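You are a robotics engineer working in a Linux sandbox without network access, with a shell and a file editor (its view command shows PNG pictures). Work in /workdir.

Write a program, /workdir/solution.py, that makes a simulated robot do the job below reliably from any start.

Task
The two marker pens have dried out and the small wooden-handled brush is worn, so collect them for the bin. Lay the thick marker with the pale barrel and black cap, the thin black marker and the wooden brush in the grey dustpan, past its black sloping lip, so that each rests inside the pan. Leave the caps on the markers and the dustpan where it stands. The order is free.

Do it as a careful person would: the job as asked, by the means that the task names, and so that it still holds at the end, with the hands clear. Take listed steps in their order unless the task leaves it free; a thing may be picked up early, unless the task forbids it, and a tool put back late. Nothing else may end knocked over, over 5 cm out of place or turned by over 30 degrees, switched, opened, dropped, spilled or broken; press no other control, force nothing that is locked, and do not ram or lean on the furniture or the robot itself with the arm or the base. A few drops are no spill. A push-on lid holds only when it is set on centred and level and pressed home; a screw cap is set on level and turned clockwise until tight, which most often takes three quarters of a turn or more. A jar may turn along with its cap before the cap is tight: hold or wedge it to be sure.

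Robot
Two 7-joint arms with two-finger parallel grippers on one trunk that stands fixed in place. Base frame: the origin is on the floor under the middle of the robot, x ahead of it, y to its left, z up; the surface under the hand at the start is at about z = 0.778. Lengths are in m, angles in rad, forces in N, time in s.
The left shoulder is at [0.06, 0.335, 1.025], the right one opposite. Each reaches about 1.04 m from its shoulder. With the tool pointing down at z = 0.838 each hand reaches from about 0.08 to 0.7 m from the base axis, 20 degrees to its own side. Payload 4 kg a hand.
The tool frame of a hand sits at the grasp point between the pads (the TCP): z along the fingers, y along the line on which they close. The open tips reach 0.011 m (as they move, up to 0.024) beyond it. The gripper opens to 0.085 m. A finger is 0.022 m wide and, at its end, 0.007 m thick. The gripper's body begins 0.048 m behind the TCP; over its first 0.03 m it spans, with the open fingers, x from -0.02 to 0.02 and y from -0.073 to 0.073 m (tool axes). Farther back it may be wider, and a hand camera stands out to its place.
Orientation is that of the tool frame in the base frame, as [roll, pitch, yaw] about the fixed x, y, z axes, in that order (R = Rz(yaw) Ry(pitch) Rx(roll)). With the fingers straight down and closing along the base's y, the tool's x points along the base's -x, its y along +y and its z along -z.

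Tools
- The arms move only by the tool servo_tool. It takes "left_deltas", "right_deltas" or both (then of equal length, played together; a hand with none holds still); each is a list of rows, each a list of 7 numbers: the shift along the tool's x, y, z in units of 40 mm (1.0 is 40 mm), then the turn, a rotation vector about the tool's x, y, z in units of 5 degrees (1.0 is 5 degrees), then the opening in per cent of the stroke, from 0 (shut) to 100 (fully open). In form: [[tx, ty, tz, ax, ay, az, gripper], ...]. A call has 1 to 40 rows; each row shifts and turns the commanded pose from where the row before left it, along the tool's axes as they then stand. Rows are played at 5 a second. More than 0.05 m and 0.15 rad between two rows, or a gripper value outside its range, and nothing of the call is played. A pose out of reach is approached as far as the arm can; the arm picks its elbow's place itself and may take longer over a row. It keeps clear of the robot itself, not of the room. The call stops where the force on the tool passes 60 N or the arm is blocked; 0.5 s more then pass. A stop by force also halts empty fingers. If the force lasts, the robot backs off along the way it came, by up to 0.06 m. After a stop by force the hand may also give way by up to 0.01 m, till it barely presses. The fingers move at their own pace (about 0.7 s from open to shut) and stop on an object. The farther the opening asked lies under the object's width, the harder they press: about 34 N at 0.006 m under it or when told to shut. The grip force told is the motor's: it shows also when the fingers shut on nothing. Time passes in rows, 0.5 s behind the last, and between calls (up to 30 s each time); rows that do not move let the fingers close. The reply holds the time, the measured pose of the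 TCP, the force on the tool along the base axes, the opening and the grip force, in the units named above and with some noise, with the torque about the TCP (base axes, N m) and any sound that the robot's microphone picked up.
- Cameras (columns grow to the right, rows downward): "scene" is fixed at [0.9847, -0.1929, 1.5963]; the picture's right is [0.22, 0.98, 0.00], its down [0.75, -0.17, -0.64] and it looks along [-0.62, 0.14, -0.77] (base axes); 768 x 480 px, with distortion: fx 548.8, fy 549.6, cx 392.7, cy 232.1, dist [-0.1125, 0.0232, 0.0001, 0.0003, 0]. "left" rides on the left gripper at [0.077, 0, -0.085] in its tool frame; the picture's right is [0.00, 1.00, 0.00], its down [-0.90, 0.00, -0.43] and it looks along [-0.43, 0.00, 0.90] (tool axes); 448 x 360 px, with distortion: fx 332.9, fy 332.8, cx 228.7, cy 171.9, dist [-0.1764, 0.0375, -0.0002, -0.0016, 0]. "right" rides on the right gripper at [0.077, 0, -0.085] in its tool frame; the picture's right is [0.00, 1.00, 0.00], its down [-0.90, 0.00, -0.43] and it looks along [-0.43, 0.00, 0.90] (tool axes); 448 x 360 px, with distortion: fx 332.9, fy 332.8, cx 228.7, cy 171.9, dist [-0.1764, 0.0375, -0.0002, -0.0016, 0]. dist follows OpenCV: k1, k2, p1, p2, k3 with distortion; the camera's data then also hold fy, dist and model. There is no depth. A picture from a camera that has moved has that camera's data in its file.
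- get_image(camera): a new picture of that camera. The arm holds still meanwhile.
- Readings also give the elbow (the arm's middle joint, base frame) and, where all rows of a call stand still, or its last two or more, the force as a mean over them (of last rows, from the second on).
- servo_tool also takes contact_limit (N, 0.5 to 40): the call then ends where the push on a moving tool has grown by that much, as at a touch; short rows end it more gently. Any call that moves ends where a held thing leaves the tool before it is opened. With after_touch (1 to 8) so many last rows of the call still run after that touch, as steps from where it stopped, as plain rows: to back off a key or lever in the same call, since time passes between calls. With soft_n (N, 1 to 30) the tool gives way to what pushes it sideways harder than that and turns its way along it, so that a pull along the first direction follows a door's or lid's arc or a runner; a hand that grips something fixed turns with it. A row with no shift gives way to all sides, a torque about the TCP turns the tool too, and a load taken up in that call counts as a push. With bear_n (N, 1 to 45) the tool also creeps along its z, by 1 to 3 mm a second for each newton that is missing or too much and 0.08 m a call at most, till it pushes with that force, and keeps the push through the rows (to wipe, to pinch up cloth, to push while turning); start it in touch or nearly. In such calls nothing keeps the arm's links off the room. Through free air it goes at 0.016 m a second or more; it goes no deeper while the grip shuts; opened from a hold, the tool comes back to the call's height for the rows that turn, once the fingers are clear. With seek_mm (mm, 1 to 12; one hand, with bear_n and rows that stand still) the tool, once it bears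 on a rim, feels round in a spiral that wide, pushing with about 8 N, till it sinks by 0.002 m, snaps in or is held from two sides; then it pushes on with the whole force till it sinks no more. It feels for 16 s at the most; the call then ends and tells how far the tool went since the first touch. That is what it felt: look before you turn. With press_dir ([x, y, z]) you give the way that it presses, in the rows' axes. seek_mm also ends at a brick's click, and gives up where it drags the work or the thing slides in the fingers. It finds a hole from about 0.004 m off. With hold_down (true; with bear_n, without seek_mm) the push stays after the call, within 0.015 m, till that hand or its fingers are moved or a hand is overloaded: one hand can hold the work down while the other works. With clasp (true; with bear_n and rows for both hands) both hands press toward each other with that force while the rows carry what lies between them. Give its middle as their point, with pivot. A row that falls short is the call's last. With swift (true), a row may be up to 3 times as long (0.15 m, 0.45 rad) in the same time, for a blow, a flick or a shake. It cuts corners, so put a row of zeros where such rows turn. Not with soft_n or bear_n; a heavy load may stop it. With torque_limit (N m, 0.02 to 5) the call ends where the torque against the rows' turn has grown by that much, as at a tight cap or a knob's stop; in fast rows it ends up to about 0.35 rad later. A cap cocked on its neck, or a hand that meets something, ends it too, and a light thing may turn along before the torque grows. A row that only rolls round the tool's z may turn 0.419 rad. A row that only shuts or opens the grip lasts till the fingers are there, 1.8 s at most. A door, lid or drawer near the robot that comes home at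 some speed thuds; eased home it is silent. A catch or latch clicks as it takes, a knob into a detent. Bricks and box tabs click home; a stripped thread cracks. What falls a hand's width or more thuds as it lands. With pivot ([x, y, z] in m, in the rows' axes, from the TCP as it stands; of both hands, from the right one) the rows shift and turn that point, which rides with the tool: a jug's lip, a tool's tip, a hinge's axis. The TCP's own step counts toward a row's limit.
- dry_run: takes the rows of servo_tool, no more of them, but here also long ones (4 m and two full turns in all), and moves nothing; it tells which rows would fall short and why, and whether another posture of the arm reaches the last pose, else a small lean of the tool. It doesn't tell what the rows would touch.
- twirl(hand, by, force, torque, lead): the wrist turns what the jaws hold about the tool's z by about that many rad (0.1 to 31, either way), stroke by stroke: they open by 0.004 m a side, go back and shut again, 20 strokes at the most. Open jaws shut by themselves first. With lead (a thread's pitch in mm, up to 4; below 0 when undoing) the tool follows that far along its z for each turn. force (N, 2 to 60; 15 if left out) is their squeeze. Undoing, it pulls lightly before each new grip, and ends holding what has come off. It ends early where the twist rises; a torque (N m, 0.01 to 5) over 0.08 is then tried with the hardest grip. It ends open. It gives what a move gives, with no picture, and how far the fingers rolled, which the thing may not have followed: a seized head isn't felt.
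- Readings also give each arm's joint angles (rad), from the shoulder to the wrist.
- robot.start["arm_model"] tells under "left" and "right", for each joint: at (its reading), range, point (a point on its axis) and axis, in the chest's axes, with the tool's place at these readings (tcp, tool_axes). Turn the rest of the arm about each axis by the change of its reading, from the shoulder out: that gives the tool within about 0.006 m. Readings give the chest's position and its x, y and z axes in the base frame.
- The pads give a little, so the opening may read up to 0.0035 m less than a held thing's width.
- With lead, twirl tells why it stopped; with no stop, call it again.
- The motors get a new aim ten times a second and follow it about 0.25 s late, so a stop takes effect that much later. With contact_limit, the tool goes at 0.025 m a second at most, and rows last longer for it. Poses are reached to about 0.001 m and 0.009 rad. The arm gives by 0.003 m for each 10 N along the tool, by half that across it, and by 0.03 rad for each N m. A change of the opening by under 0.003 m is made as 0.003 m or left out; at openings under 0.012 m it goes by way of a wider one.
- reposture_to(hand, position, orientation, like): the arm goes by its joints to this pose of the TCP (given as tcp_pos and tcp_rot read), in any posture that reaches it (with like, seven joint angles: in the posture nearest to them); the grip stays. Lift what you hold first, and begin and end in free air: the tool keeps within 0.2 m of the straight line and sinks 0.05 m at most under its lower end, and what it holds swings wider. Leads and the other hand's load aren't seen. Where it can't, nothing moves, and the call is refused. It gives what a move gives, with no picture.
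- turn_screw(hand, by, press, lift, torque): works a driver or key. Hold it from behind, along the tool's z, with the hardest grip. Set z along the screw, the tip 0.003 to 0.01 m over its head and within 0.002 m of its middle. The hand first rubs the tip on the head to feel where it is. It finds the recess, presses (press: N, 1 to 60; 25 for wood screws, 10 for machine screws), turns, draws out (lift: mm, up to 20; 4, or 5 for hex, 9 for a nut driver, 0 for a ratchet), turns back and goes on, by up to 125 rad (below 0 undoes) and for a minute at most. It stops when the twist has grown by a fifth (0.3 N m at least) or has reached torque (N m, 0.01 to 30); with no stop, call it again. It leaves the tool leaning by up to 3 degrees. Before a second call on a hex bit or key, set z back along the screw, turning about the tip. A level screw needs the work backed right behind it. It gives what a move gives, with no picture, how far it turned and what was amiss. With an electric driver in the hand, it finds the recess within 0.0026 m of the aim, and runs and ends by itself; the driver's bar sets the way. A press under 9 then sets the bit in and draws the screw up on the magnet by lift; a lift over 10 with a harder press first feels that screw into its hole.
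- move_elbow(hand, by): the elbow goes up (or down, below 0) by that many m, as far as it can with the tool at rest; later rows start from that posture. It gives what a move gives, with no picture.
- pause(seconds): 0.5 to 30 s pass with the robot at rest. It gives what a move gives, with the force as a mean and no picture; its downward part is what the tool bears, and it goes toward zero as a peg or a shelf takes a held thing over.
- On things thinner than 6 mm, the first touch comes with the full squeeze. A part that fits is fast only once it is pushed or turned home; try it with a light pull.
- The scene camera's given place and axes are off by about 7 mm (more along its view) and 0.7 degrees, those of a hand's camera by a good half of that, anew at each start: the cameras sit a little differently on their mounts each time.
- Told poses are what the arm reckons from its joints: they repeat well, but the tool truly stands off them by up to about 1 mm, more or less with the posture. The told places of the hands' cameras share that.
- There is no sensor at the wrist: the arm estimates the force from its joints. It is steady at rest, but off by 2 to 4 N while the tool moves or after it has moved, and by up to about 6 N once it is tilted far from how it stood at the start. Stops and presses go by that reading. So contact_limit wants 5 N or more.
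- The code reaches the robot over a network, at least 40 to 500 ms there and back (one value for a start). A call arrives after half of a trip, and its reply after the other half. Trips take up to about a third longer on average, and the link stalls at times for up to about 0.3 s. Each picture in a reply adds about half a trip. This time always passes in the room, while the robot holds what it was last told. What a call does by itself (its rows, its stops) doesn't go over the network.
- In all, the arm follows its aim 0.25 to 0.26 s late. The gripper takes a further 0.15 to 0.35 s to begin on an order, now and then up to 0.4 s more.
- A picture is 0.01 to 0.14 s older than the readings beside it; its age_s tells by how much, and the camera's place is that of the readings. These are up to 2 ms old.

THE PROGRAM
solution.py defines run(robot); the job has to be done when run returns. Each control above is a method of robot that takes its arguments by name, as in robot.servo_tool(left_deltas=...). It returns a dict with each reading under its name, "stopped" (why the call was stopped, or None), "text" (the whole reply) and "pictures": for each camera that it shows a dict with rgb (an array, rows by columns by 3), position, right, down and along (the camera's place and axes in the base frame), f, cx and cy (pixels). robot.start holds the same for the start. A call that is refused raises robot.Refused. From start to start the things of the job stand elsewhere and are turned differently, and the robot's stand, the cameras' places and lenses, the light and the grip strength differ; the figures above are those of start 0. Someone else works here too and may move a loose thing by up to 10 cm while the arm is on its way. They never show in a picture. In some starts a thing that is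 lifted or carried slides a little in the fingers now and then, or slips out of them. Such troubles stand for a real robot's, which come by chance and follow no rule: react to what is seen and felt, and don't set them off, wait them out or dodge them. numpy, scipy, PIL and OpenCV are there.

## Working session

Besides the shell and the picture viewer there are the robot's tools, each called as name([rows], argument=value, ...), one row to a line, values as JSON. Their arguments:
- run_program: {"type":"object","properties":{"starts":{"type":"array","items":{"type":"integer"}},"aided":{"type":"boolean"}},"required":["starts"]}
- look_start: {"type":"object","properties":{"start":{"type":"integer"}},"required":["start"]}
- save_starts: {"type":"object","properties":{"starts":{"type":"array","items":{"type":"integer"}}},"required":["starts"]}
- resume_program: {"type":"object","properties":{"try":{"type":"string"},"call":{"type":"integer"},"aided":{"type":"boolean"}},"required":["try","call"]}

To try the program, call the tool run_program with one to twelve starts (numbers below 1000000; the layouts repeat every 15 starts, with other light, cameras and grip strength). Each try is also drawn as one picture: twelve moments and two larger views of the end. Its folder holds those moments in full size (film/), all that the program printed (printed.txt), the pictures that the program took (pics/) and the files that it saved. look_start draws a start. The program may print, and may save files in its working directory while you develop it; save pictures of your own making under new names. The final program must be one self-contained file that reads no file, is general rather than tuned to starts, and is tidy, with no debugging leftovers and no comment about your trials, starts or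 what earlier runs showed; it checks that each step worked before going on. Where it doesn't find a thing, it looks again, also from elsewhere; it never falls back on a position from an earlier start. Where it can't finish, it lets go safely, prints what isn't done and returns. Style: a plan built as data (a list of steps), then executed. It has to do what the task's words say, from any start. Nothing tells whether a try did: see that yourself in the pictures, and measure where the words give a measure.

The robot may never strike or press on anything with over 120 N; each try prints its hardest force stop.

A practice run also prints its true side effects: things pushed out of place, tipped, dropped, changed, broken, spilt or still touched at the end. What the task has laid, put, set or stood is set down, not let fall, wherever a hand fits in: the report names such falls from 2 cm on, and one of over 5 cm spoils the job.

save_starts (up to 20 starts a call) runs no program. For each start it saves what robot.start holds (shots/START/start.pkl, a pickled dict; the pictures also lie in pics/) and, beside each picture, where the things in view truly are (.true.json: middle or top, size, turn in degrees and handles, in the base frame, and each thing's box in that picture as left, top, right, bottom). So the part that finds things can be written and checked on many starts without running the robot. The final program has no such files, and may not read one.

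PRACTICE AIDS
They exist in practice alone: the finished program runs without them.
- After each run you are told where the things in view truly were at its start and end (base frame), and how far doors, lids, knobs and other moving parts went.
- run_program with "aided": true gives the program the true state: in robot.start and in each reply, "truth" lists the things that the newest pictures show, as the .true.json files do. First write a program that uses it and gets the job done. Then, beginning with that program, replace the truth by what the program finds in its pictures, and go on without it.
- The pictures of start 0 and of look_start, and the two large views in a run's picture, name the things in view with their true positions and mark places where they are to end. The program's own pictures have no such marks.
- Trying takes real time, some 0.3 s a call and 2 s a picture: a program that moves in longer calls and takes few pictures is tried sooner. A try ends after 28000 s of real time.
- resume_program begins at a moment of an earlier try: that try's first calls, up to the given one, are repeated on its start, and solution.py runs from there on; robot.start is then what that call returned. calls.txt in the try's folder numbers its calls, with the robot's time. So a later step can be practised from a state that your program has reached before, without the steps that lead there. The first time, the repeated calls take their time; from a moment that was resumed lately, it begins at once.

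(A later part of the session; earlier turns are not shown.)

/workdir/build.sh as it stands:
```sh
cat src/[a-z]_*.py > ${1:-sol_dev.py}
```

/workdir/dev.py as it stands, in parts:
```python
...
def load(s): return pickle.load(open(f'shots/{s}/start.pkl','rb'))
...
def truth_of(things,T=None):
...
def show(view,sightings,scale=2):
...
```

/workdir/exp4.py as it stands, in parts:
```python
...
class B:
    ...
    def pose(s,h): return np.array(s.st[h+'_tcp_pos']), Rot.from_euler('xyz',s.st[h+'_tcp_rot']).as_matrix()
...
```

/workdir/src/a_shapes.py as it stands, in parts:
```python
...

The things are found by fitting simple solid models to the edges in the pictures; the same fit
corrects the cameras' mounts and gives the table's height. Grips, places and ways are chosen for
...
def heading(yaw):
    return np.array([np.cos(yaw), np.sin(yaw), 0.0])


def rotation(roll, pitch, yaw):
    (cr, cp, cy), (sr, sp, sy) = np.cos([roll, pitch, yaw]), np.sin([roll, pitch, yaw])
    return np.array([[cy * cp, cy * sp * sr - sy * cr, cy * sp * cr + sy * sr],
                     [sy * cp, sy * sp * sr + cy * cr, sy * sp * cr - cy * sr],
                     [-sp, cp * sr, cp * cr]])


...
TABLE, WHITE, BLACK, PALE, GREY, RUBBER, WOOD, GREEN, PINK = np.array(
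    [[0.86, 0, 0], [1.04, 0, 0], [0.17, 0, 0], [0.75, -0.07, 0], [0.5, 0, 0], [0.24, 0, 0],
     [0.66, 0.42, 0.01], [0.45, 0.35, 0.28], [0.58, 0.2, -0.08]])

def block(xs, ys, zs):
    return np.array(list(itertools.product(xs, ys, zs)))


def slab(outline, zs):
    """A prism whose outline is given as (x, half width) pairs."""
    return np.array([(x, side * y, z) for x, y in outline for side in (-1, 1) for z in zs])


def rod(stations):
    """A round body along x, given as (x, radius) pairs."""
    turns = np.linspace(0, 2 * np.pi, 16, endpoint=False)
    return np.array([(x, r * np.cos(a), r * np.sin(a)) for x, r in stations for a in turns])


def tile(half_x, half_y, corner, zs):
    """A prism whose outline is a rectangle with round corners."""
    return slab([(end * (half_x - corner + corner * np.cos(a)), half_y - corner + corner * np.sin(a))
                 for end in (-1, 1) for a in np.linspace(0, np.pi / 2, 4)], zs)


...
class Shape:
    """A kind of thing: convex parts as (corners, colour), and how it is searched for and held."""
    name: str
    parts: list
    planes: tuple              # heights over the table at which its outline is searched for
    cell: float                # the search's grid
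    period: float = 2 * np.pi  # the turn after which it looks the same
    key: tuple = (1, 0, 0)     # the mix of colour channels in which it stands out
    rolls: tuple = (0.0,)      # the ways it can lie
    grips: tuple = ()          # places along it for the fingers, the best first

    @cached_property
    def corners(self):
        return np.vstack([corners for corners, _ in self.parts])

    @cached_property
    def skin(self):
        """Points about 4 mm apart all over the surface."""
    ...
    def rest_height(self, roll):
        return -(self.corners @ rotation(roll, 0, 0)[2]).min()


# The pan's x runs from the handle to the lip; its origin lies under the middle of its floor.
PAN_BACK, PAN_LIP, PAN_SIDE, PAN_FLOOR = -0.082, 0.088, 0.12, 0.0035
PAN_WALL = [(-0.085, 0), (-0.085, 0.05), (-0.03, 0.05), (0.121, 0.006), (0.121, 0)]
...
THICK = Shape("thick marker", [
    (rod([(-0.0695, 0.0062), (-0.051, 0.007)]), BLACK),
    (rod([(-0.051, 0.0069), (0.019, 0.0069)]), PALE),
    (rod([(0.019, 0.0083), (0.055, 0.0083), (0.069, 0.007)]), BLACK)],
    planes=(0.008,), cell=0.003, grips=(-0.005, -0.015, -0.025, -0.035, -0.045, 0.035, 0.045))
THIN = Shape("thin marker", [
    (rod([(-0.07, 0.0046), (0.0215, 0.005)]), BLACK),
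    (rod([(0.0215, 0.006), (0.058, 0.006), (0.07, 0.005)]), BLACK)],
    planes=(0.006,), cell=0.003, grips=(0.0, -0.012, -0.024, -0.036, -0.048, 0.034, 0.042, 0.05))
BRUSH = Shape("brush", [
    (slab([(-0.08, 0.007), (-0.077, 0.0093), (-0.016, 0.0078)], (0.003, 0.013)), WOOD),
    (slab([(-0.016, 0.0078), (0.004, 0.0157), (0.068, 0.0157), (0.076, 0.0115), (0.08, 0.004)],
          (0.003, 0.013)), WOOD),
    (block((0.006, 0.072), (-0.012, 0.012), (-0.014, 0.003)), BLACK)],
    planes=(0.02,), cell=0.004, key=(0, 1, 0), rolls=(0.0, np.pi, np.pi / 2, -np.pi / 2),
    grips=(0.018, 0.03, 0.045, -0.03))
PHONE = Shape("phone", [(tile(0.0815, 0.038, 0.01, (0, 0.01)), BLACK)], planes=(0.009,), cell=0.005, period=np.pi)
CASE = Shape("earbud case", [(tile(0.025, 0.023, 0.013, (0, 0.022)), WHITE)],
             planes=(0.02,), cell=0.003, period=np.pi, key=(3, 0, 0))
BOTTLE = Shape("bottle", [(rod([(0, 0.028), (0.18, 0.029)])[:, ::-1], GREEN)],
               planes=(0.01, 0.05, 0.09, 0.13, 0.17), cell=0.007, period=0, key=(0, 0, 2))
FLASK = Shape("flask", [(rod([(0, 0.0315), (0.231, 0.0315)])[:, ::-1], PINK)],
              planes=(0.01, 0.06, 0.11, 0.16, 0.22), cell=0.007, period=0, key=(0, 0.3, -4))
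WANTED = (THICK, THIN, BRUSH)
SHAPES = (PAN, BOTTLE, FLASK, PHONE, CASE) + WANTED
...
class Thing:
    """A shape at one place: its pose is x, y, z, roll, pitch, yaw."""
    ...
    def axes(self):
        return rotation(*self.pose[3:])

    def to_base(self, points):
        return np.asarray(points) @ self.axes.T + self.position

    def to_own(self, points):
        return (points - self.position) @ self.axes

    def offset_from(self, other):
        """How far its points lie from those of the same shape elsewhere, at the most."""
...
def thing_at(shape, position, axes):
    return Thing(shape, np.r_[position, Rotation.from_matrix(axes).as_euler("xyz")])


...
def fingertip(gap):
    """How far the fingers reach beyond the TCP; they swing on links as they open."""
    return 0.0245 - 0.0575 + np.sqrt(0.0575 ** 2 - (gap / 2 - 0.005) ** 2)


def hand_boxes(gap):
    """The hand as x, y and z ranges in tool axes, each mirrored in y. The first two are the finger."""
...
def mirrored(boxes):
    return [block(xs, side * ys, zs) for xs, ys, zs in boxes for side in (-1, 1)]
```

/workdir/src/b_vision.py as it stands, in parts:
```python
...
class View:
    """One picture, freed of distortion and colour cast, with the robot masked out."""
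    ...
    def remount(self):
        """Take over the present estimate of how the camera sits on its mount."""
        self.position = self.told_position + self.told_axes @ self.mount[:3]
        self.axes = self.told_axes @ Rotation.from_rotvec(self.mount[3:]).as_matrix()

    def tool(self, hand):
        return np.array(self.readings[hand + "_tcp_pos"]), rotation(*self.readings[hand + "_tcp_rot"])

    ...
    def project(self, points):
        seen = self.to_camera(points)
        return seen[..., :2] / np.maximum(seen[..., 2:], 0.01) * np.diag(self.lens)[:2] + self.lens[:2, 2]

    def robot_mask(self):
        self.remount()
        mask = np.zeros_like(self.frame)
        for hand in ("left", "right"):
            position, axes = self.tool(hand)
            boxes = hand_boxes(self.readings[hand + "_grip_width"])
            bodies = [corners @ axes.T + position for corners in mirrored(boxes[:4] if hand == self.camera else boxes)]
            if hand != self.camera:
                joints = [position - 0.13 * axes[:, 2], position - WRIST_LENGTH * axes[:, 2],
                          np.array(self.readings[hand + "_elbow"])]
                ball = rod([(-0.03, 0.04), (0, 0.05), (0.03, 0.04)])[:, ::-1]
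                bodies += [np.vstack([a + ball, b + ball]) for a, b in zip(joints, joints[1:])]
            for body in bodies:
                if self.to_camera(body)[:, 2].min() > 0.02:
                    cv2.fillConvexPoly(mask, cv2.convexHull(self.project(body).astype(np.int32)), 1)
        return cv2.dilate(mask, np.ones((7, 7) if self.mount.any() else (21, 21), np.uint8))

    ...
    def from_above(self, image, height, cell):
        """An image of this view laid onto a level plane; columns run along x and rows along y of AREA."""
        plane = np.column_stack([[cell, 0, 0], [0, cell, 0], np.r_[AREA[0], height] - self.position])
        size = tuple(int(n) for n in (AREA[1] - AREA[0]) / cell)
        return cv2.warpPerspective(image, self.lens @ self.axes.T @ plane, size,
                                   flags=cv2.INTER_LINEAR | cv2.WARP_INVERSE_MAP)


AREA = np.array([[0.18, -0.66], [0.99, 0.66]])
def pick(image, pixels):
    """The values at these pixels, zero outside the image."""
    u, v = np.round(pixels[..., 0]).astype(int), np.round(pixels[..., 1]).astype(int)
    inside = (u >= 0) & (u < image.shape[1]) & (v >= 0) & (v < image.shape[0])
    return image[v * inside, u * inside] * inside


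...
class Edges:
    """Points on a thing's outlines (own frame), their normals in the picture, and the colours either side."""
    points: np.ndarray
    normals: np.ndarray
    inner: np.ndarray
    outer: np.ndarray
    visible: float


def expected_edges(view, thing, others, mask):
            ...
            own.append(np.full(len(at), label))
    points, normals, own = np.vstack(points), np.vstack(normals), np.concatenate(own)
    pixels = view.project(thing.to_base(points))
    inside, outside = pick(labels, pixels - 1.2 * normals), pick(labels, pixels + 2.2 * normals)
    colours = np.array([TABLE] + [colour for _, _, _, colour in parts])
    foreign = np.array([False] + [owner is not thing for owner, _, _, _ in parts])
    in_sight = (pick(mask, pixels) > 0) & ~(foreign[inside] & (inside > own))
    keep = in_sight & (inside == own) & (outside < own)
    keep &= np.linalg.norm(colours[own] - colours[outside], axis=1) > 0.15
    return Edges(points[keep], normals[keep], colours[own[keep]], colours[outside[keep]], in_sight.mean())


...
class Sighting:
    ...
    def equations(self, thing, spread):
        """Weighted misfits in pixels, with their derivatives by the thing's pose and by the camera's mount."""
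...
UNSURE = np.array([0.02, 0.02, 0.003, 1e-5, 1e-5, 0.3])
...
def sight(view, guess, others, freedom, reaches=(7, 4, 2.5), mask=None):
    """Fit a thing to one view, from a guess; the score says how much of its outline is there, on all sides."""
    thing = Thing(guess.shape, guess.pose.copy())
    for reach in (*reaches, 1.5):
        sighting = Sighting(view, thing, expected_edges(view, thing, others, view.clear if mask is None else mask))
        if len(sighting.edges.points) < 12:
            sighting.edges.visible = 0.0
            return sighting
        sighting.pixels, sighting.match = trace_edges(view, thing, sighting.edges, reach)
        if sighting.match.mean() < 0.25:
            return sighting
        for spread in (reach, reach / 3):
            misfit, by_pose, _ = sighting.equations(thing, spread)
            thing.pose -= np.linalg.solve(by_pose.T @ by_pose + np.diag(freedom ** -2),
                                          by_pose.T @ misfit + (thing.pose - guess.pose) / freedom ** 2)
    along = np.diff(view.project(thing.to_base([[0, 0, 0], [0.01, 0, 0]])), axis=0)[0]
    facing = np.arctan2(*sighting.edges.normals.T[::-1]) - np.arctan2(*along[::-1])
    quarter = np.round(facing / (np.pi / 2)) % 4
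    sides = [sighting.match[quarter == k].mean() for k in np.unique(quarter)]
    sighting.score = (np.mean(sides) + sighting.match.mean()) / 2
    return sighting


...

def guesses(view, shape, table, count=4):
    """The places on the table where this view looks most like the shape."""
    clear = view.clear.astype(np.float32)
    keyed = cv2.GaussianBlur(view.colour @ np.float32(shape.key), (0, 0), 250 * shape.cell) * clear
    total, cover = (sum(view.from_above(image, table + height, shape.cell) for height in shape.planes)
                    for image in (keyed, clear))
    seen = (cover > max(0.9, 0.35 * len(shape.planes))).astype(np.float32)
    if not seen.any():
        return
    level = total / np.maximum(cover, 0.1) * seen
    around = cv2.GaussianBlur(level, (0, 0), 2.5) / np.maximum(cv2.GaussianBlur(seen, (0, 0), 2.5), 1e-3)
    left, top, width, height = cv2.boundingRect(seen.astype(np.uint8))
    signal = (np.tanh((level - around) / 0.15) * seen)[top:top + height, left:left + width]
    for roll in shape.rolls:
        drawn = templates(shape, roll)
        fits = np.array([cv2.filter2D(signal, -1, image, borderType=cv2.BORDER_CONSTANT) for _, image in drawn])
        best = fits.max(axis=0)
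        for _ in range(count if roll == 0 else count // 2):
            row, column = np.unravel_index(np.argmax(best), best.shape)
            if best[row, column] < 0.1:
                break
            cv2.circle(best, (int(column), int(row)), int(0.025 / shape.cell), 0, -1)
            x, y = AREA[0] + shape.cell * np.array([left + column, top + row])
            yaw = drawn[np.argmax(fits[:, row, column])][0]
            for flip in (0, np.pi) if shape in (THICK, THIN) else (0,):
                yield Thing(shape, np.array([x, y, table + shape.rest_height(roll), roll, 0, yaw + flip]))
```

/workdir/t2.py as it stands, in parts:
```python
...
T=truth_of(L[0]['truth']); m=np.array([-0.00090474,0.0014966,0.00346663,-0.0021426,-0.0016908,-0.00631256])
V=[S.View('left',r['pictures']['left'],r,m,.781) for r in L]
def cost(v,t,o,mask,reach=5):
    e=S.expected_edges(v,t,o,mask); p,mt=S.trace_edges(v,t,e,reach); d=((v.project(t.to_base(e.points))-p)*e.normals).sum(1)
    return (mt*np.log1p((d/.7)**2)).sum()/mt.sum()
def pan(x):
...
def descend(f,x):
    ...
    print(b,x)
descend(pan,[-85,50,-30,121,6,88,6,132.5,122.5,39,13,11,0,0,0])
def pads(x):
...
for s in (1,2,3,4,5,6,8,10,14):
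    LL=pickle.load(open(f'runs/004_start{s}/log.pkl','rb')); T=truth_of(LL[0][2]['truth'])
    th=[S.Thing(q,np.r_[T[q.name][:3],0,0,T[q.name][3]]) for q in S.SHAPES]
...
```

```bash
cd /workdir; python3 - <<'E'
import re
s=open('src/a_shapes.py').read()
a=s.index("PAN_BACK, PAN_LIP"); b=s.index("THICK = ")
s=s[:a]+'''PAN_BACK, PAN_LIP, PAN_SIDE, PAN_FLOOR = -0.078, 0.089, 0.12, 0.0035
PAN_WALL = [(-0.0805, 0), (-0.0805, 0.0525), (-0.028, 0.0525), (0.126, 0.006), (0.126, 0)]
PAN = Shape("dustpan", [
    (block((-0.0805, PAN_LIP), (-0.1225, 0.1225), (0, 0.0025)), GREY),
    (np.vstack([block((PAN_LIP, 0.1335), (-0.1225, 0.1225), (0, 0.001)),
                block((0.092,), (-0.1225, 0.1225), (0.0075,))]), RUBBER),
    (block((-0.0805, PAN_BACK), (-0.1225, 0.1225), (0, 0.0525)), GREY),
    (block((PAN_BACK, -0.067), (-0.1, 0.1), (0.045, 0.051)), GREY),
    *[(np.array([(x, side * y, z) for x, z in PAN_WALL for y in (PAN_SIDE, 0.1225)]), GREY) for side in (-1, 1)],
    (rod([(-0.129, 0.004), (-0.12, 0.0105), (-0.05, 0.0125), (0, 0.0115)]) @ rotation(0, 0.118, 0).T
     + [-0.0805, 0, 0.04], GREY)], planes=(0.004,), cell=0.006)
'''+s[b:]
s=s.replace('''[[0.86, 0, 0], [1.04, 0, 0], [0.17, 0, 0], [0.75, -0.07, 0], [0.5, 0, 0], [0.24, 0, 0],
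     [0.66, 0.42, 0.01], [0.45, 0.35, 0.28], [0.58, 0.2, -0.08]])''','''[[0.82, 0, 0], [0.99, 0, 0], [0.19, -0.01, 0], [0.72, -0.07, 0], [0.45, -0.02, 0], [0.22, 0, 0],
     [0.58, 0.31, 0.01], [0.43, 0.25, 0.18], [0.58, 0.17, -0.07]])''')
s=s.replace("return 0.0245 - 0.0575","return 0.0242 - 0.0575")
s+='''

def finger_shapes(gap):
    """The two pads, and the links behind them, as the hand's own camera sees them."""
    pad = tile(0.019, 0.011, 0.005, (gap / 2, gap / 2 + 0.0065))[:, [1, 2, 0]] + [0, 0, fingertip(gap) - 0.019]
    return (Shape("pads", [(pad * [1, side, 1], BLACK) for side in (-1, 1)]),
            Shape("links", [(corners, BLACK) for corners in mirrored(hand_boxes(gap)[1:3])]))
'''
s=s.replace("planes: tuple              #","planes: tuple = ()         #").replace("cell: float                #","cell: float = 0.0          #")
open('src/a_shapes.py','w').write(s)
s=open('src/b_vision.py').read()
s=s.replace('''            bodies = [corners @ axes.T + position for corners in mirrored(boxes[:4] if hand == self.camera else boxes)]
''','''            if hand == self.camera:
                boxes = boxes[:4]
                boxes[:, 1, 0] = boxes[0, 1, 0]
            bodies = [corners @ axes.T + position for corners in mirrored(boxes)]
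''')
open('src/b_vision.py','w').write(s)
E
cat > src/c_world.py <<'E'


# ---------------------------------------------------------------- what is known of the table

class World:
    """Where the things, the table's top and the cameras are, as far as the pictures have shown."""

    def __init__(self):
        self.table, self.table_prior = 0.78, (0.78, 0.015)
        self.mounts = {camera: np.zeros(6) for camera in ("scene", "left", "right")}
        self.things = {}
        self.record = []
        self.finger_sightings = {"left": [], "right": []}
        self.clutter = np.zeros((0, 3))
        self.bare = None

    def view(self, camera, picture, readings):
        view = View(camera, picture, readings, self.mounts[camera], self.table)
        if camera != "scene" and readings[camera + "_grip_width"] > 0.04:
            pads, links = (thing_at(shape, *view.tool(camera))
                           for shape in finger_shapes(readings[camera + "_grip_width"]))
            sighting = sight(view, pads, [links], np.repeat([0.005, 1e-5], 3), (24, 14, 7, 3), view.frame)
            if sighting.score > 0.6:
                kept = self.finger_sightings[camera] + [replace(sighting, thing=pads)]
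                self.finger_sightings[camera] = sorted(kept, key=lambda s: -s.score)[:3]
        return view

    def others(self, shape):
        return [thing for thing in self.things.values() if thing.shape is not shape]

    def floor_under(self, position):
        """The height of the pan's floor where this position is over it, else that of the table."""
        if PAN in self.things:
            x, y, _ = self.things[PAN].to_own(position)
            if PAN_BACK < x < PAN_LIP and abs(y) < PAN_SIDE:
                return self.table + PAN_FLOOR
        return self.table

    def lift_of(self, thing):
        """How far it lies above where it would rest."""
        floor = self.floor_under(thing.position) if thing.shape in WANTED else self.table
        return thing.pose[2] - floor - thing.shape.rest_height(thing.pose[3])

    def adjust(self):
        """Fit all poses, the table's height and the cameras' mounts to all sightings at once."""
        mount_at = {camera: 1 + 6 * k + np.arange(6) for k, camera in enumerate(self.mounts)}
        pose_at = [19 + 6 * k + np.arange(6) for k in range(len(self.record))]
        size = 19 + 6 * len(self.record)
        fingers = sum(self.finger_sightings.values(), [])
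        views = {s.view for s in fingers + [s for thing in self.record for s in thing.sightings]}

        def add(columns, slopes, misfit, scale):
            slopes, misfit = np.array(slopes) / np.reshape(scale, (-1, 1)), np.array(misfit) / scale
            normal[np.ix_(columns, columns)] += slopes.T @ slopes
            gradient[columns] += slopes.T @ misfit

        for spread in (20, 6, 3, 2, 2):
            normal, gradient = np.zeros((size, size)), np.zeros(size)
            add([0], [[1]], [self.table - self.table_prior[0]], self.table_prior[1])
            for camera, columns in mount_at.items():
                add(columns, np.eye(6), self.mounts[camera],
                    np.repeat([0.007, 0.01] if camera == "scene" else [0.003, 0.005], 3))
            for sighting in fingers:
                misfit, _, by_mount = sighting.equations(sighting.thing, spread)
                add(mount_at[sighting.view.camera], by_mount, misfit, 4.0)
            for thing, columns in zip(self.record, pose_at):
                lift, pitch = self.lift_of(thing), thing.pose[4]
                wanted = thing.shape in WANTED
                add(columns, np.eye(6), np.zeros(6), np.array([0.1, 0.1, 0.1, 1e-5, 1, 1]))
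                add([0, columns[2]], [[-1, 1]], [lift], np.hypot(0.001, lift / 2) if wanted else 0.0005)
                add([columns[4]], [[1]], [pitch], np.hypot(0.01, pitch / 2) if wanted else 1e-4)
                for sighting in thing.sightings:
                    misfit, by_pose, by_mount = sighting.equations(thing, spread)
                    pixels_per_m = sighting.view.lens[0, 0] / np.linalg.norm(thing.position - sighting.view.position)
                    add(np.r_[columns, mount_at[sighting.view.camera]], np.hstack([by_pose, by_mount]), misfit,
                        np.hypot(2.0, 0.003 * pixels_per_m))
            step = np.linalg.solve(normal, gradient)
            self.table -= step[0]
            for camera, columns in mount_at.items():
                self.mounts[camera] -= step[columns]
            for thing, columns in zip(self.record, pose_at):
                thing.pose -= step[columns]
            for view in views:
                view.remount()

    def settle(self, sightings):
        """Take a thing to be where these sightings show it."""
        best = max(sightings, key=lambda s: s.evidence - 0.2 * (s.view.camera == "scene"))
        thing = Thing(best.thing.shape, best.thing.pose.copy(), [s for s in sightings if s.evidence > 0.02])
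        self.things[thing.shape] = thing
        self.record.append(thing)

    def search(self, shape, views):
        """The sightings of the likeliest place for a shape in these views, or None."""
        others = self.others(shape)
        taken = [thing for thing in others if thing.shape in WANTED]
        found = [sight(view, guess, others, UNSURE) for view in views for guess in guesses(view, shape, self.table)]
        tried, best, most = [], None, shape.proof
        for first in sorted(found, key=lambda s: -s.evidence):
            guess = first.thing
            if first.evidence < 0.03 or len(tried) == 4:
                break
            if any(guess.offset_from(t) < 0.02 and guess.pose[3] == t.pose[3] for t in tried):
                continue
            if any((abs(t.to_own(guess.to_base([[-0.03, 0, 0], [0.03, 0, 0]])))[:, :2] < [0.1, 0.005]).all()
                   for t in taken):
                continue
            tried.append(guess)
            sightings = [first if view is first.view else sight(view, guess, others, UNSURE, (14, 7, 4, 2.5))
                         for view in views]
            for k, view in enumerate(views):
                near = [s for s in found if s.view is view and s.thing.offset_from(guess) < 0.035
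                        and abs(s.thing.pose[3] - guess.pose[3]) < 0.1]
                sightings[k] = max(near + [sightings[k]], key=lambda s: s.score)
            evidence = sum(max(s.evidence, -0.15) for s in sightings)
            DBG.append((shape.name, guess, evidence, sightings))
            if evidence > most:
                best, most = sightings, evidence
        return best

    def survey(self, views):
        """Find everything afresh in views that cover the table."""
        self.adjust()
        self.things = {}
        for shape in SHAPES:
            for view in views:
                view.remount()
            sightings = self.search(shape, views)
            if sightings:
                self.settle(sightings)
                self.adjust()
        self.map_clutter(views)

    def map_clutter(self, views):
        """Carve out where boots and other brown things may stand, and note where the table is bare."""
        cell, heights = 0.008, np.arange(0.008, 0.17, 0.008)
        brown = free = seen = bare = covered = 0
        for view in views:
            lightness, warmth, greenness = np.moveaxis(cv2.GaussianBlur(view.colour, (0, 0), 1), 2, 0)
            low, tall = np.zeros_like(view.clear), np.zeros_like(view.clear)
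            for thing in self.things.values():
                for corners, _ in thing.shape.parts:
                    outline = cv2.convexHull(view.project(thing.to_base(corners)).astype(np.int32))
                    cv2.fillConvexPoly(tall if thing.shape in (BOTTLE, FLASK) else low, outline, 1)
            low, tall = (cv2.dilate(mask, np.ones((7, 7), np.uint8)) > 0 for mask in (low, tall))
            clear = (view.clear > 0) & ~tall
            warm = (warmth > 0.12) & ~low
            empty = low | ~(warm | ((lightness < 0.3) & (warmth > -0.1)))
            white = (lightness > 0.6) & (abs(greenness) < 0.1) & ~low
            masks = np.dstack([warm & clear, empty & clear, clear, white & clear]).astype(np.float32)
            layers = np.array([view.from_above(masks, self.table + height, cell) for height in heights]) > 0.5
            brown, free, seen = brown + layers[..., 0], free + layers[..., 1], seen + layers[..., 2]
            bare, covered = bare + layers[0, ..., 3], covered + layers[0, ..., 2]
        solid = (brown > 0) & (free == 0) & (seen > 1)
        for k in range(1, len(solid)):
            solid[k] &= cv2.dilate(solid[k - 1].astype(np.uint8), np.ones((3, 3), np.uint8)) > 0
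        level, row, column = np.nonzero(solid)
        self.clutter = np.column_stack([AREA[0] + cell * np.column_stack([column, row]), self.table + heights[level]])
        self.bare = cell * cv2.distanceTransform((2 * bare > covered).astype(np.uint8), cv2.DIST_L2, 5)
DBG = []
E
python3 - <<'E'
s=open('/workdir/src/a_shapes.py').read()
s=s.replace("    rolls: tuple = (0.0,) ","    proof: float = 0.1         # the evidence that it takes to be found\n    rolls: tuple = (0.0,) ")
open('/workdir/src/a_shapes.py','w').write(s)
E
sh build.sh; cat > t3.py <<'E'
from dev import *; import sol_dev as S, time,sys
ims=[]
for s in (1,2,3,4,5,6,8,10,14):
    LL=pickle.load(open(f'runs/004_start{s}/log.pkl','rb')); T=truth_of(LL[0][2]['truth']); t0=time.time()
    W=S.World(); V=[W.view(c,r['pictures'][c],r) for _,c,r in LL[3:7]]; S.DBG.clear(); W.survey(V)
    print(s,'t %.1f table %.1f'%(time.time()-t0,1000*(W.table-T['dustpan'][2])),[[round(f.score,2) for f in v] for v in W.finger_sightings.values()])
    o=''
    for q in S.SHAPES:
        t=S.Thing(q,np.r_[T[q.name][:3],0,0,T[q.name][3]]); D=[d for d in S.DBG if d[0]==q.name]
        g=[d for d in D if d[1].offset_from(t)<.03]; b=[d[2] for d in D if d[1].offset_from(t)>=.03 or abs(d[1].pose[3])>.1]
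        o+=' %s %s ev %.2f/%.2f %s;'%(q.name[:5],'%.1f'%(1000*W.things[q].offset_from(t)) if q in W.things else 'MISS',max([d[2] for d in g]+[-1]),max(b+[0]),''.join(str(min(9,int(x.score*10))) if x.edges.visible>.3 else '-' for x in g[0][3]) if g else '')
    print(o)
    H=np.zeros((165,101)); c=np.round((W.clutter[:,:2]-S.AREA[0])/.008).astype(int); np.maximum.at(H,(c[:,1],c[:,0]),W.clutter[:,2]-W.table)
    im=np.clip(V[2].from_above(V[2].colour[...,0],W.table,.008)*150,0,255).astype('u1')[...,None].repeat(3,2); im[H>0]=cv2.applyColorMap((H*1500).astype('u1'),cv2.COLORMAP_JET)[H>0]; ims.append(im)
cv2.imwrite('v/a.png',cv2.resize(np.hstack(ims),None,fx=1.7,fy=1.7,interpolation=0))
E
python3 t3.py | sed 's/np.float64//g'
```

```text
1 t 4.3 table -4.4 [[(0.92), (0.72)], [(0.97)]]
 dustp 4.8 ev 0.82/0.00 998-; bottl 3.0 ev 0.54/0.00 -977; flask MISS ev -1.00/0.00 ; phone 1.3 ev 1.51/0.55 4999; earbu 3.2 ev 1.07/0.00 -969; thick 136.2 ev 1.06/1.10 -889; thin  395.1 ev -1.00/1.50 ; brush 2.2 ev 1.40/0.00 999-;
2 t 4.3 table -4.3 [[(0.75), (0.68)], [(0.8)]]
 dustp 4.0 ev 0.71/0.00 897-; bottl 0.9 ev 0.61/0.00 -986; flask MISS ev -0.01/0.00 --46; phone 2.4 ev 1.40/0.00 -999; earbu 1.0 ev 1.10/0.09 -969; thick 134.9 ev 1.03/1.09 -869; thin  523.9 ev -1.00/1.50 ; brush 2.5 ev 1.56/0.00 9999;
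3 t 4.2 table -4.1 [[(0.79), (0.75)], [(0.95)]]
 dustp 4.7 ev 0.86/0.00 998-; bottl 2.6 ev 0.56/0.00 -966; flask MISS ev -1.00/0.00 ; phone 1.2 ev 1.42/0.00 -999; earbu 1.4 ev 1.20/0.07 -969; thick 3.0 ev 1.31/0.94 -899; thin  371.3 ev -1.00/1.50 ; brush 2.1 ev 1.49/0.00 999-;
4 t 4.3 table -6.0 [[(0.99), (0.79)], [(0.84)]]
 dustp 1.9 ev 0.83/0.00 9-8-; bottl 0.9 ev 0.68/0.00 -886; flask 1.7 ev 0.39/0.00 --86; phone 2.4 ev 1.50/0.08 -999; earbu 5.7 ev 1.25/0.00 -979; thick 2.4 ev 1.38/1.18 -999; thin  687.2 ev -1.00/1.00 ; brush 2.2 ev 1.41/0.00 999-;
5 t 4.3 table -4.7 [[(0.96), (0.92)], [(0.85)]]
 dustp 3.0 ev 0.79/0.00 898-; bottl 3.4 ev 0.56/0.00 --77; flask 4.6 ev 0.37/0.00 --97; phone 4.3 ev 1.50/0.12 -999; earbu 2.7 ev 1.27/0.00 -999; thick 2.1 ev 1.41/0.99 -999; thin  321.1 ev -1.00/1.50 ; brush 2.4 ev 1.87/0.00 9999;
6 t 4.3 table -4.4 [[(0.8), (0.8)], [(0.8)]]
 dustp 3.6 ev 0.58/0.00 897-; bottl 2.9 ev 0.46/0.00 -978; flask MISS ev -1.00/0.00 ; phone 2.2 ev 1.36/0.00 -999; earbu 2.7 ev 1.01/0.00 -869; thick 2.4 ev 1.23/1.16 -989; thin  430.8 ev -1.00/1.44 ; brush 1.1 ev 1.28/0.00 9999;
8 t 4.2 table -4.3 [[(0.95), (0.85)], [(0.74)]]
 dustp 3.0 ev 0.70/0.00 888-; bottl 2.7 ev 0.61/0.00 --89; flask 4.6 ev 0.17/0.05 --7-; phone 3.5 ev 1.15/0.00 -999; earbu 5.9 ev 0.68/0.14 -777; thick 2.2 ev 1.16/0.84 -999; thin  232.6 ev -1.00/1.31 ; brush 2.2 ev 1.53/0.00 9999;
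10 t 4.2 table -3.9 [[(0.84), (0.78)], [(0.85)]]
 dustp 1.8 ev 0.65/0.00 897-; bottl 1.7 ev 0.57/0.00 --87; flask MISS ev -1.00/0.00 ; phone 4.0 ev 1.44/0.14 -999; earbu 6.3 ev 1.12/0.13 -997; thick 1.6 ev 1.29/0.81 -989; thin  221.8 ev -1.00/0.50 ; brush 2.2 ev 1.40/0.00 9999;
14 t 4.3 table -5.0 [[(0.79), (0.75)], [(0.81)]]
 dustp 3.9 ev 0.97/0.00 979-; bottl 3.7 ev 0.56/0.00 -977; flask MISS ev -1.00/0.00 ; phone 1.9 ev 1.50/0.00 -999; earbu 2.5 ev 1.20/0.10 -979; thick 4.6 ev 1.33/1.21 -999; thin  3.6 ev 1.45/1.41 -999; brush 2.5 ev 1.74/0.00 9999;
```

View /workdir/v/a.png

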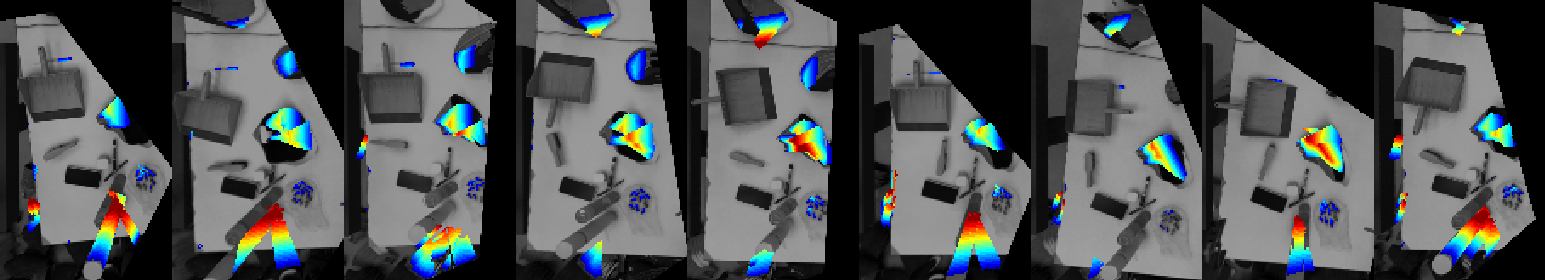

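```bash
cd /workdir; python3 - <<'E'
s=open('t2.py').read()
s=s[:s.index("descend(pan,")]+'''
def mk(name,f,ids):
    def g(x):
        x=x/1000; t=S.Thing(S.Shape('p',f(*x[3:])),np.r_[T[name][:3]+[x[0],x[1],0],0,0,T[name][3]+x[2]*10])
        return np.mean([cost(V[i],t,[],V[i].clear) for i in ids])
    return g
R=list(range(17,27))
descend(mk('phone',lambda a,b,c,z:[(S.tile(a,b,c,(z-.001,z)),S.BLACK)],[0,17,19,20,21,22,23,26]),[-3,2,0,81,37,10,10])
descend(mk('earbud case',lambda a,b,c,z,z0:[(S.tile(a,b,c,(z0,z)),S.WHITE)],R),[1,0,0,24,23,12,22,12])
descend(mk('bottle',lambda a,b,h:[(S.rod([(0,a),(h,b)])[:,::-1],S.GREEN)],[19,20,21,22,23,24]),[0,0,0,28,29,175])
descend(mk('brush',lambda z0,z1,a,b,c,l,bw:[(S.slab([(-l,a-.002),(-l+.003,a),(-.016,b)],(z0,z1)),S.WOOD),(S.slab([(-.016,b),(.004,c),(l-.012,c),(l-.004,c-.004),(l,.004)],(z0,z1)),S.WOOD),(S.block((.006,.072),(-bw,bw),(-.014,z0)),S.BLACK)],range(9,17)),[1,1,0,3,13,9.3,7.8,15.7,80,12])
'''
open('t2b.py','w').write(s)
E
python3 t2b.py
```

```text
2.4303824177129427
0.3272501650371704 [ 1.    1.75 -0.5  80.   37.25  8.75 10.25]Traceback (most recent call last):
  File "/workdir/t2b.py", line 33, in <module>
    descend(mk('earbud case',lambda a,b,c,z,z0:[(S.tile(a,b,c,(z0,z)),S.WHITE)],R),[1,0,0,24,23,12,22,12])
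    ~~~~~~~^^^^^^^^^^^^^^^^^^^^^^^^^^^^^^^^^^^^^^^^^^^^^^^^^^^^^^^^^^^^^^^^^^^^^^^^^^^^^^^^^^^^^^^^^^^^^^^
  File "/workdir/t2b.py", line 16, in descend
    x=np.array(x,float); b=f(x); print(b)
                           ~^^^
  File "/workdir/t2b.py", line 29, in g
    return np.mean([cost(V[i],t,[],V[i].clear) for i in ids])
                    ~~~~^^^^^^^^^^^^^^^^^^^^^^
  File "/workdir/t2b.py", line 7, in cost
    e=S.expected_edges(v,t,o,mask); p,mt=S.trace_edges(v,t,e,reach); d=((v.project(t.to_base(e.points))-p)*e.normals).sum(1)
                                         ~~~~~~~~~~~~~^^^^^^^^^^^^^
  File "/workdir/sol_dev.py", line 341, in trace_edges
    profile = cv2.remap(view.colour, line[..., 0], line[..., 1], cv2.INTER_LINEAR, borderMode=cv2.BORDER_REPLICATE)
cv2.error: OpenCV(4.12.0) /io/opencv/modules/imgproc/src/imgwarp.cpp:1703: error: (-215:Assertion failed) !_map1.empty() in function 'remap'
```

```bash
cd /workdir; sed -i 's/e=S.expected_edges(v,t,o,mask); p,mt/e=S.expected_edges(v,t,o,mask)\n    if len(e.points)<10: return 1.\n    p,mt/; s/.sum()\/mt.sum()/.sum()\/(mt.sum()+1e-3)/' t2b.py; python3 t2b.py | tail -7
```

```text
0.3272454706095222 [ 1.    1.75 -0.5  80.   37.25  8.75 10.25]
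1.3979960108249931
0.5751485208326697 [ 1.5   0.5  -2.   24.5  21.5  11.5  22.25 18.5 ]
1.3466389493817086
0.6160342849771409 [  0.75   1.5  -15.75  28.    28.5  178.  ]
0.8910790438205509
0.393066039254266 [ 1.    0.5  -0.5   4.5  13.    9.55  7.8  15.7  80.25 12.5 ]
```

```bash
cd /workdir; cat > ed.py <<'E'
def sub(f,*pairs):
    s=open(f).read()
    for a,b in zip(pairs[::2],pairs[1::2]):
        assert a in s,(f,a)
        s=s.replace(a,b)
    open(f,'w').write(s)
E
python3 - <<'E'
from ed import sub
sub('src/a_shapes.py',
'[(tile(0.0815, 0.038, 0.01, (0, 0.01)), BLACK)], planes','[(tile(0.083, 0.0395, 0.011, (0, 0.0095)), TABLE),\n                        (tile(0.08, 0.0372, 0.009, (0.009, 0.0102)), BLACK)], planes',
'[(tile(0.025, 0.023, 0.013, (0, 0.022)), WHITE)],','[(tile(0.026, 0.023, 0.0115, (0, 0.018)), TABLE),\n                             (tile(0.0245, 0.0215, 0.0115, (0.018, 0.0223)), WHITE)],',
'(0.18, 0.029)','(0.179, 0.0287)','(0.003, 0.013)','(0.0045, 0.013)','(-0.014, 0.003)','(-0.014, 0.0045)','0.0093','0.0095','(-0.012, 0.012), (-0.014','(-0.0125, 0.0125), (-0.014',
"    grips: tuple = () ","    stripe: tuple = ()         # (x, lightness) along its axis and beyond its ends\n    grips: tuple = () ",
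"-0.045, 0.035, 0.045))","""-0.045, 0.035, 0.045),
    stripe=((-0.08, 0.7), (-0.071, 0.7), (-0.068, 0.2), (-0.052, 0.2), (-0.05, 0.7), (-0.039, 0.7),
            (-0.036, 0.5), (0.012, 0.5), (0.017, 0.7), (0.02, 0.2), (0.068, 0.2), (0.071, 0.6), (0.076, 0.6)))""",
"0.034, 0.042, 0.05))","""0.034, 0.042, 0.05),
    stripe=((-0.08, 0.7), (-0.072, 0.7), (-0.068, 0.2), (-0.036, 0.22), (-0.032, 0.35), (0.006, 0.35),
            (0.01, 0.22), (0.068, 0.2), (0.072, 0.7), (0.08, 0.7)))""")
sub('src/b_vision.py',
"    visible: float\n","    visible: float  # the share of the outlines that is in sight\n    blank: int      # how many points were left out for lying against a thing of their own colour\n",
"""    keep &= np.linalg.norm(colours[own] - colours[outside], axis=1) > 0.15
    return Edges(points[keep], normals[keep], colours[own[keep]], colours[outside[keep]], in_sight.mean())""",
"""    distinct = np.linalg.norm(colours[own] - colours[outside], axis=1) > 0.15
    blank = (keep & ~distinct & foreign[outside]).sum()
    keep &= distinct
    return Edges(points[keep], normals[keep], colours[own[keep]], colours[outside[keep]], in_sight.mean(), blank)""",
"""    sighting.score = (np.mean(sides) + sighting.match.mean()) / 2
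    return sighting
""","""    overall = np.r_[sighting.match, np.full(sighting.edges.blank, 0.3)].mean()
    sighting.score = (np.mean(sides + [0.5] * (4 - len(sides))) + overall) / 2 * stripe_match(view, thing)
    return sighting


def stripe_match(view, thing):
    \"\"\"How well light and dark follow each other along a marker as they should, up to 1.\"\"\"
    if not thing.shape.stripe:
        return 1.0
    xs, lightness = np.transpose(thing.shape.stripe)
    along = np.arange(xs[0], xs[-1], 0.0005)
    pixels = view.project(thing.to_base(block(along, (-0.002, 0, 0.002), (0,)))).reshape(-1, 3, 2)
    seen = pick(view.clear, pixels).all(axis=1)
    if seen.mean() < 0.4:
        return 0.7
    found = np.convolve(np.pad(pick(view.colour[..., 0], pixels[seen]).mean(axis=1), 4, "edge"), np.ones(9), "valid")
    found, expected = (a - a.mean() for a in (found, np.interp(along[seen], xs, lightness)))
    likeness = found @ expected / (np.linalg.norm(found) * np.linalg.norm(expected) + 1e-9)
    return np.interp(likeness, [0, 0.65, 1], [0.2, 0.9, 1])
""",
"""    keyed = cv2.GaussianBlur(view.colour @ np.float32(shape.key), (0, 0), 250 * shape.cell) * clear
""","""    levels = np.array([TABLE] + [colour for _, colour in shape.parts]) @ shape.key
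    keyed = np.clip(view.colour @ np.float32(shape.key), float(levels.min()) - 0.1, float(levels.max()) + 0.1)
    keyed = cv2.GaussianBlur(keyed, (0, 0), 250 * shape.cell) * clear
""",
"def guesses(view, shape, table, count=4):","def guesses(view, shape, table):",
"    for roll in shape.rolls:\n        drawn","    count = 12 if shape.stripe else 4\n    for roll in shape.rolls:\n        drawn",
"""            cv2.circle(best, (int(column), int(row)), int(0.025 / shape.cell), 0, -1)
""","",
"""            for flip in (0, np.pi) if shape in (THICK, THIN) else (0,):""","""            ends = np.outer([-0.04, 0.04] if shape.stripe else [0, 0], heading(yaw)[:2]) / shape.cell + [column, row]
            cv2.line(best, *ends.astype(int).tolist(), 0, int(0.035 / shape.cell))
            for flip in (0, np.pi) if shape.stripe else (0,):""")
E
sh build.sh; python3 t3.py | sed 's/np.float64//g'
```

```text
1 t 5.0 table -2.2 [[(0.86), (0.67)], [(0.74)]]
 dustp 3.2 ev 0.82/0.00 998-; bottl 2.1 ev 0.51/0.00 -877; flask MISS ev -1.00/0.00 ; phone 0.9 ev 1.50/0.00 -999; earbu 1.4 ev 1.48/0.25 -999; thick 2.5 ev 0.96/0.86 -888; thin  3.1 ev 1.33/1.16 -999; brush 0.8 ev 1.38/0.00 999-;
2 t 4.9 table -2.0 [[(0.75), (0.68)], [(0.8)]]
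 dustp 3.2 ev 0.71/0.00 897-; bottl 0.4 ev 0.64/0.00 -886; flask MISS ev -1.00/0.00 ; phone 1.3 ev 1.50/0.14 -999; earbu 0.2 ev 1.44/0.01 -999; thick 134.7 ev 0.68/0.85 -839; thin  319.9 ev -1.00/0.41 ; brush 1.9 ev 1.55/0.00 8999;
3 t 4.8 table -2.1 [[(0.79), (0.75)], [(0.89)]]
 dustp 3.7 ev 0.86/0.00 998-; bottl 1.2 ev 0.54/0.00 -866; flask 0.6 ev 0.32/0.00 --76; phone 1.1 ev 1.43/0.07 -999; earbu 1.2 ev 1.46/0.32 -999; thick 2.0 ev 1.24/0.71 -899; thin  2.8 ev 1.35/1.20 -999; brush 1.7 ev 1.49/0.00 999-;
4 t 4.9 table -3.0 [[(0.93), (0.79)], [(0.84)]]
 dustp 0.9 ev 0.83/0.00 9-8-; bottl 0.7 ev 0.70/0.00 -797; flask 0.8 ev 0.38/0.00 --86; phone 1.3 ev 1.50/0.00 -999; earbu 0.4 ev 1.47/0.28 -999; thick 2.0 ev 1.31/0.94 -899; thin  2.4 ev 1.35/1.22 -999; brush 1.7 ev 1.36/0.00 999-;
5 t 4.8 table -1.6 [[(0.8), (0.77)], [(0.85)]]
 dustp 1.2 ev 0.79/0.00 898-; bottl 1.8 ev 0.60/0.00 --87; flask 3.1 ev 0.37/0.00 --97; phone 2.6 ev 1.50/0.00 -999; earbu 0.9 ev 1.50/0.30 -999; thick 2.3 ev 1.34/0.73 -899; thin  3.2 ev 1.18/1.10 -999; brush 1.7 ev 1.86/0.00 9999;
6 t 5.0 table -1.5 [[(0.8), (0.8)], [(0.8)]]
 dustp 2.7 ev 0.58/0.00 897-; bottl 1.7 ev 0.47/0.00 -878; flask MISS ev 0.02/0.00 --36; phone 0.6 ev 1.35/0.00 -999; earbu 0.8 ev 1.50/0.42 -999; thick 1.7 ev 1.11/0.89 -879; thin  3.1 ev 1.35/1.20 -999; brush 1.6 ev 1.23/0.00 8999;
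8 t 4.9 table -2.9 [[(0.9), (0.81)], [(0.74)]]
 dustp 2.0 ev 0.70/0.00 888-; bottl 1.9 ev 0.58/0.00 --88; flask 2.1 ev 0.17/0.00 --7-; phone 2.1 ev 1.14/0.00 -999; earbu 1.4 ev 1.23/0.30 -999; thick 1.3 ev 1.16/0.65 -999; thin  3.4 ev 0.83/0.75 --99; brush 1.7 ev 1.48/0.00 9999;
10 t 5.0 table -2.0 [[(0.84), (0.78)], [(0.85)]]
 dustp 1.5 ev 0.65/0.00 897-; bottl 3.3 ev 0.61/0.00 --87; flask MISS ev -1.00/0.00 ; phone 2.1 ev 1.44/0.12 -999; earbu 1.7 ev 1.42/0.29 -999; thick 1.9 ev 1.15/0.59 -989; thin  3.2 ev 0.87/0.76 -699; brush 1.3 ev 1.35/0.00 9999;
14 t 5.1 table -2.4 [[(0.79), (0.75)], [(0.68)]]
 dustp 2.1 ev 0.97/0.00 979-; bottl 2.3 ev 0.56/0.00 -877; flask MISS ev 0.09/0.00 --56; phone 1.0 ev 1.50/0.00 -999; earbu 1.3 ev 1.49/0.31 -999; thick 3.4 ev 1.25/0.93 -999; thin  2.8 ev 1.39/1.22 -999; brush 2.1 ev 1.74/0.00 9999;
```

```bash
cd /workdir; cat > t4.py <<'E'
from dev import *; import sol_dev as S, time,sys
ims=[]
for s,ks in ((2,(2,3)),(10,(2,3))):
    LL=pickle.load(open(f'runs/004_start{s}/log.pkl','rb')); T=truth_of(LL[0][2]['truth']); t0=time.time()
    W=S.World(); V=[W.view(c,r['pictures'][c],r) for _,c,r in LL[3:7]]; S.DBG.clear(); W.survey(V)
    th=[S.Thing(q,np.r_[T[q.name][:3],0,0,T[q.name][3]]) for q in S.SHAPES]
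    for k in ks:
        v=V[k]; ss=[S.sight(v,t,[o for o in th if o is not t],S.UNSURE) for t in th]; print([round(x.score,2) for x in ss],[np.round(g.pose[:2]-th[2].pose[:2],3).tolist() for g in S.guesses(v,S.FLASK,W.table)])
        c=v.project(th[1].position+[0,0,.06]); im=show(v,ss,3); ims.append(cv2.getRectSubPix(im,(640,600),tuple(c*3)))
cv2.imwrite('v/a.png',np.vstack([np.hstack(ims[:2]),np.hstack(ims[2:])]))
E
python3 t4.py | sed 's/np.float64//g'
```

```text
[(0.76), (0.91), (0.45), (1.0), (0.86), (0.39), (0.91), (1.0)] [[-0.016, 0.024], [0.005, 0.003], [0.019, -0.018], [0.04, -0.039]]
[0.0, (0.71), (0.66), (1.0), (1.0), (0.94), (0.97), (1.0)] [[-0.002, 0.017]]
[(0.78), (0.97), (0.44), (1.0), (1.0), (0.82), (0.99), (0.96)] [[-0.004, 0.018], [-0.011, 0.095]]
[0.0, (0.8), (0.72), (1.0), (0.92), (0.92), (0.91), (0.94)] [[-0.004, 0.039], [0.003, 0.102], [-0.004, 0.081], [-0.011, 0.018]]
```

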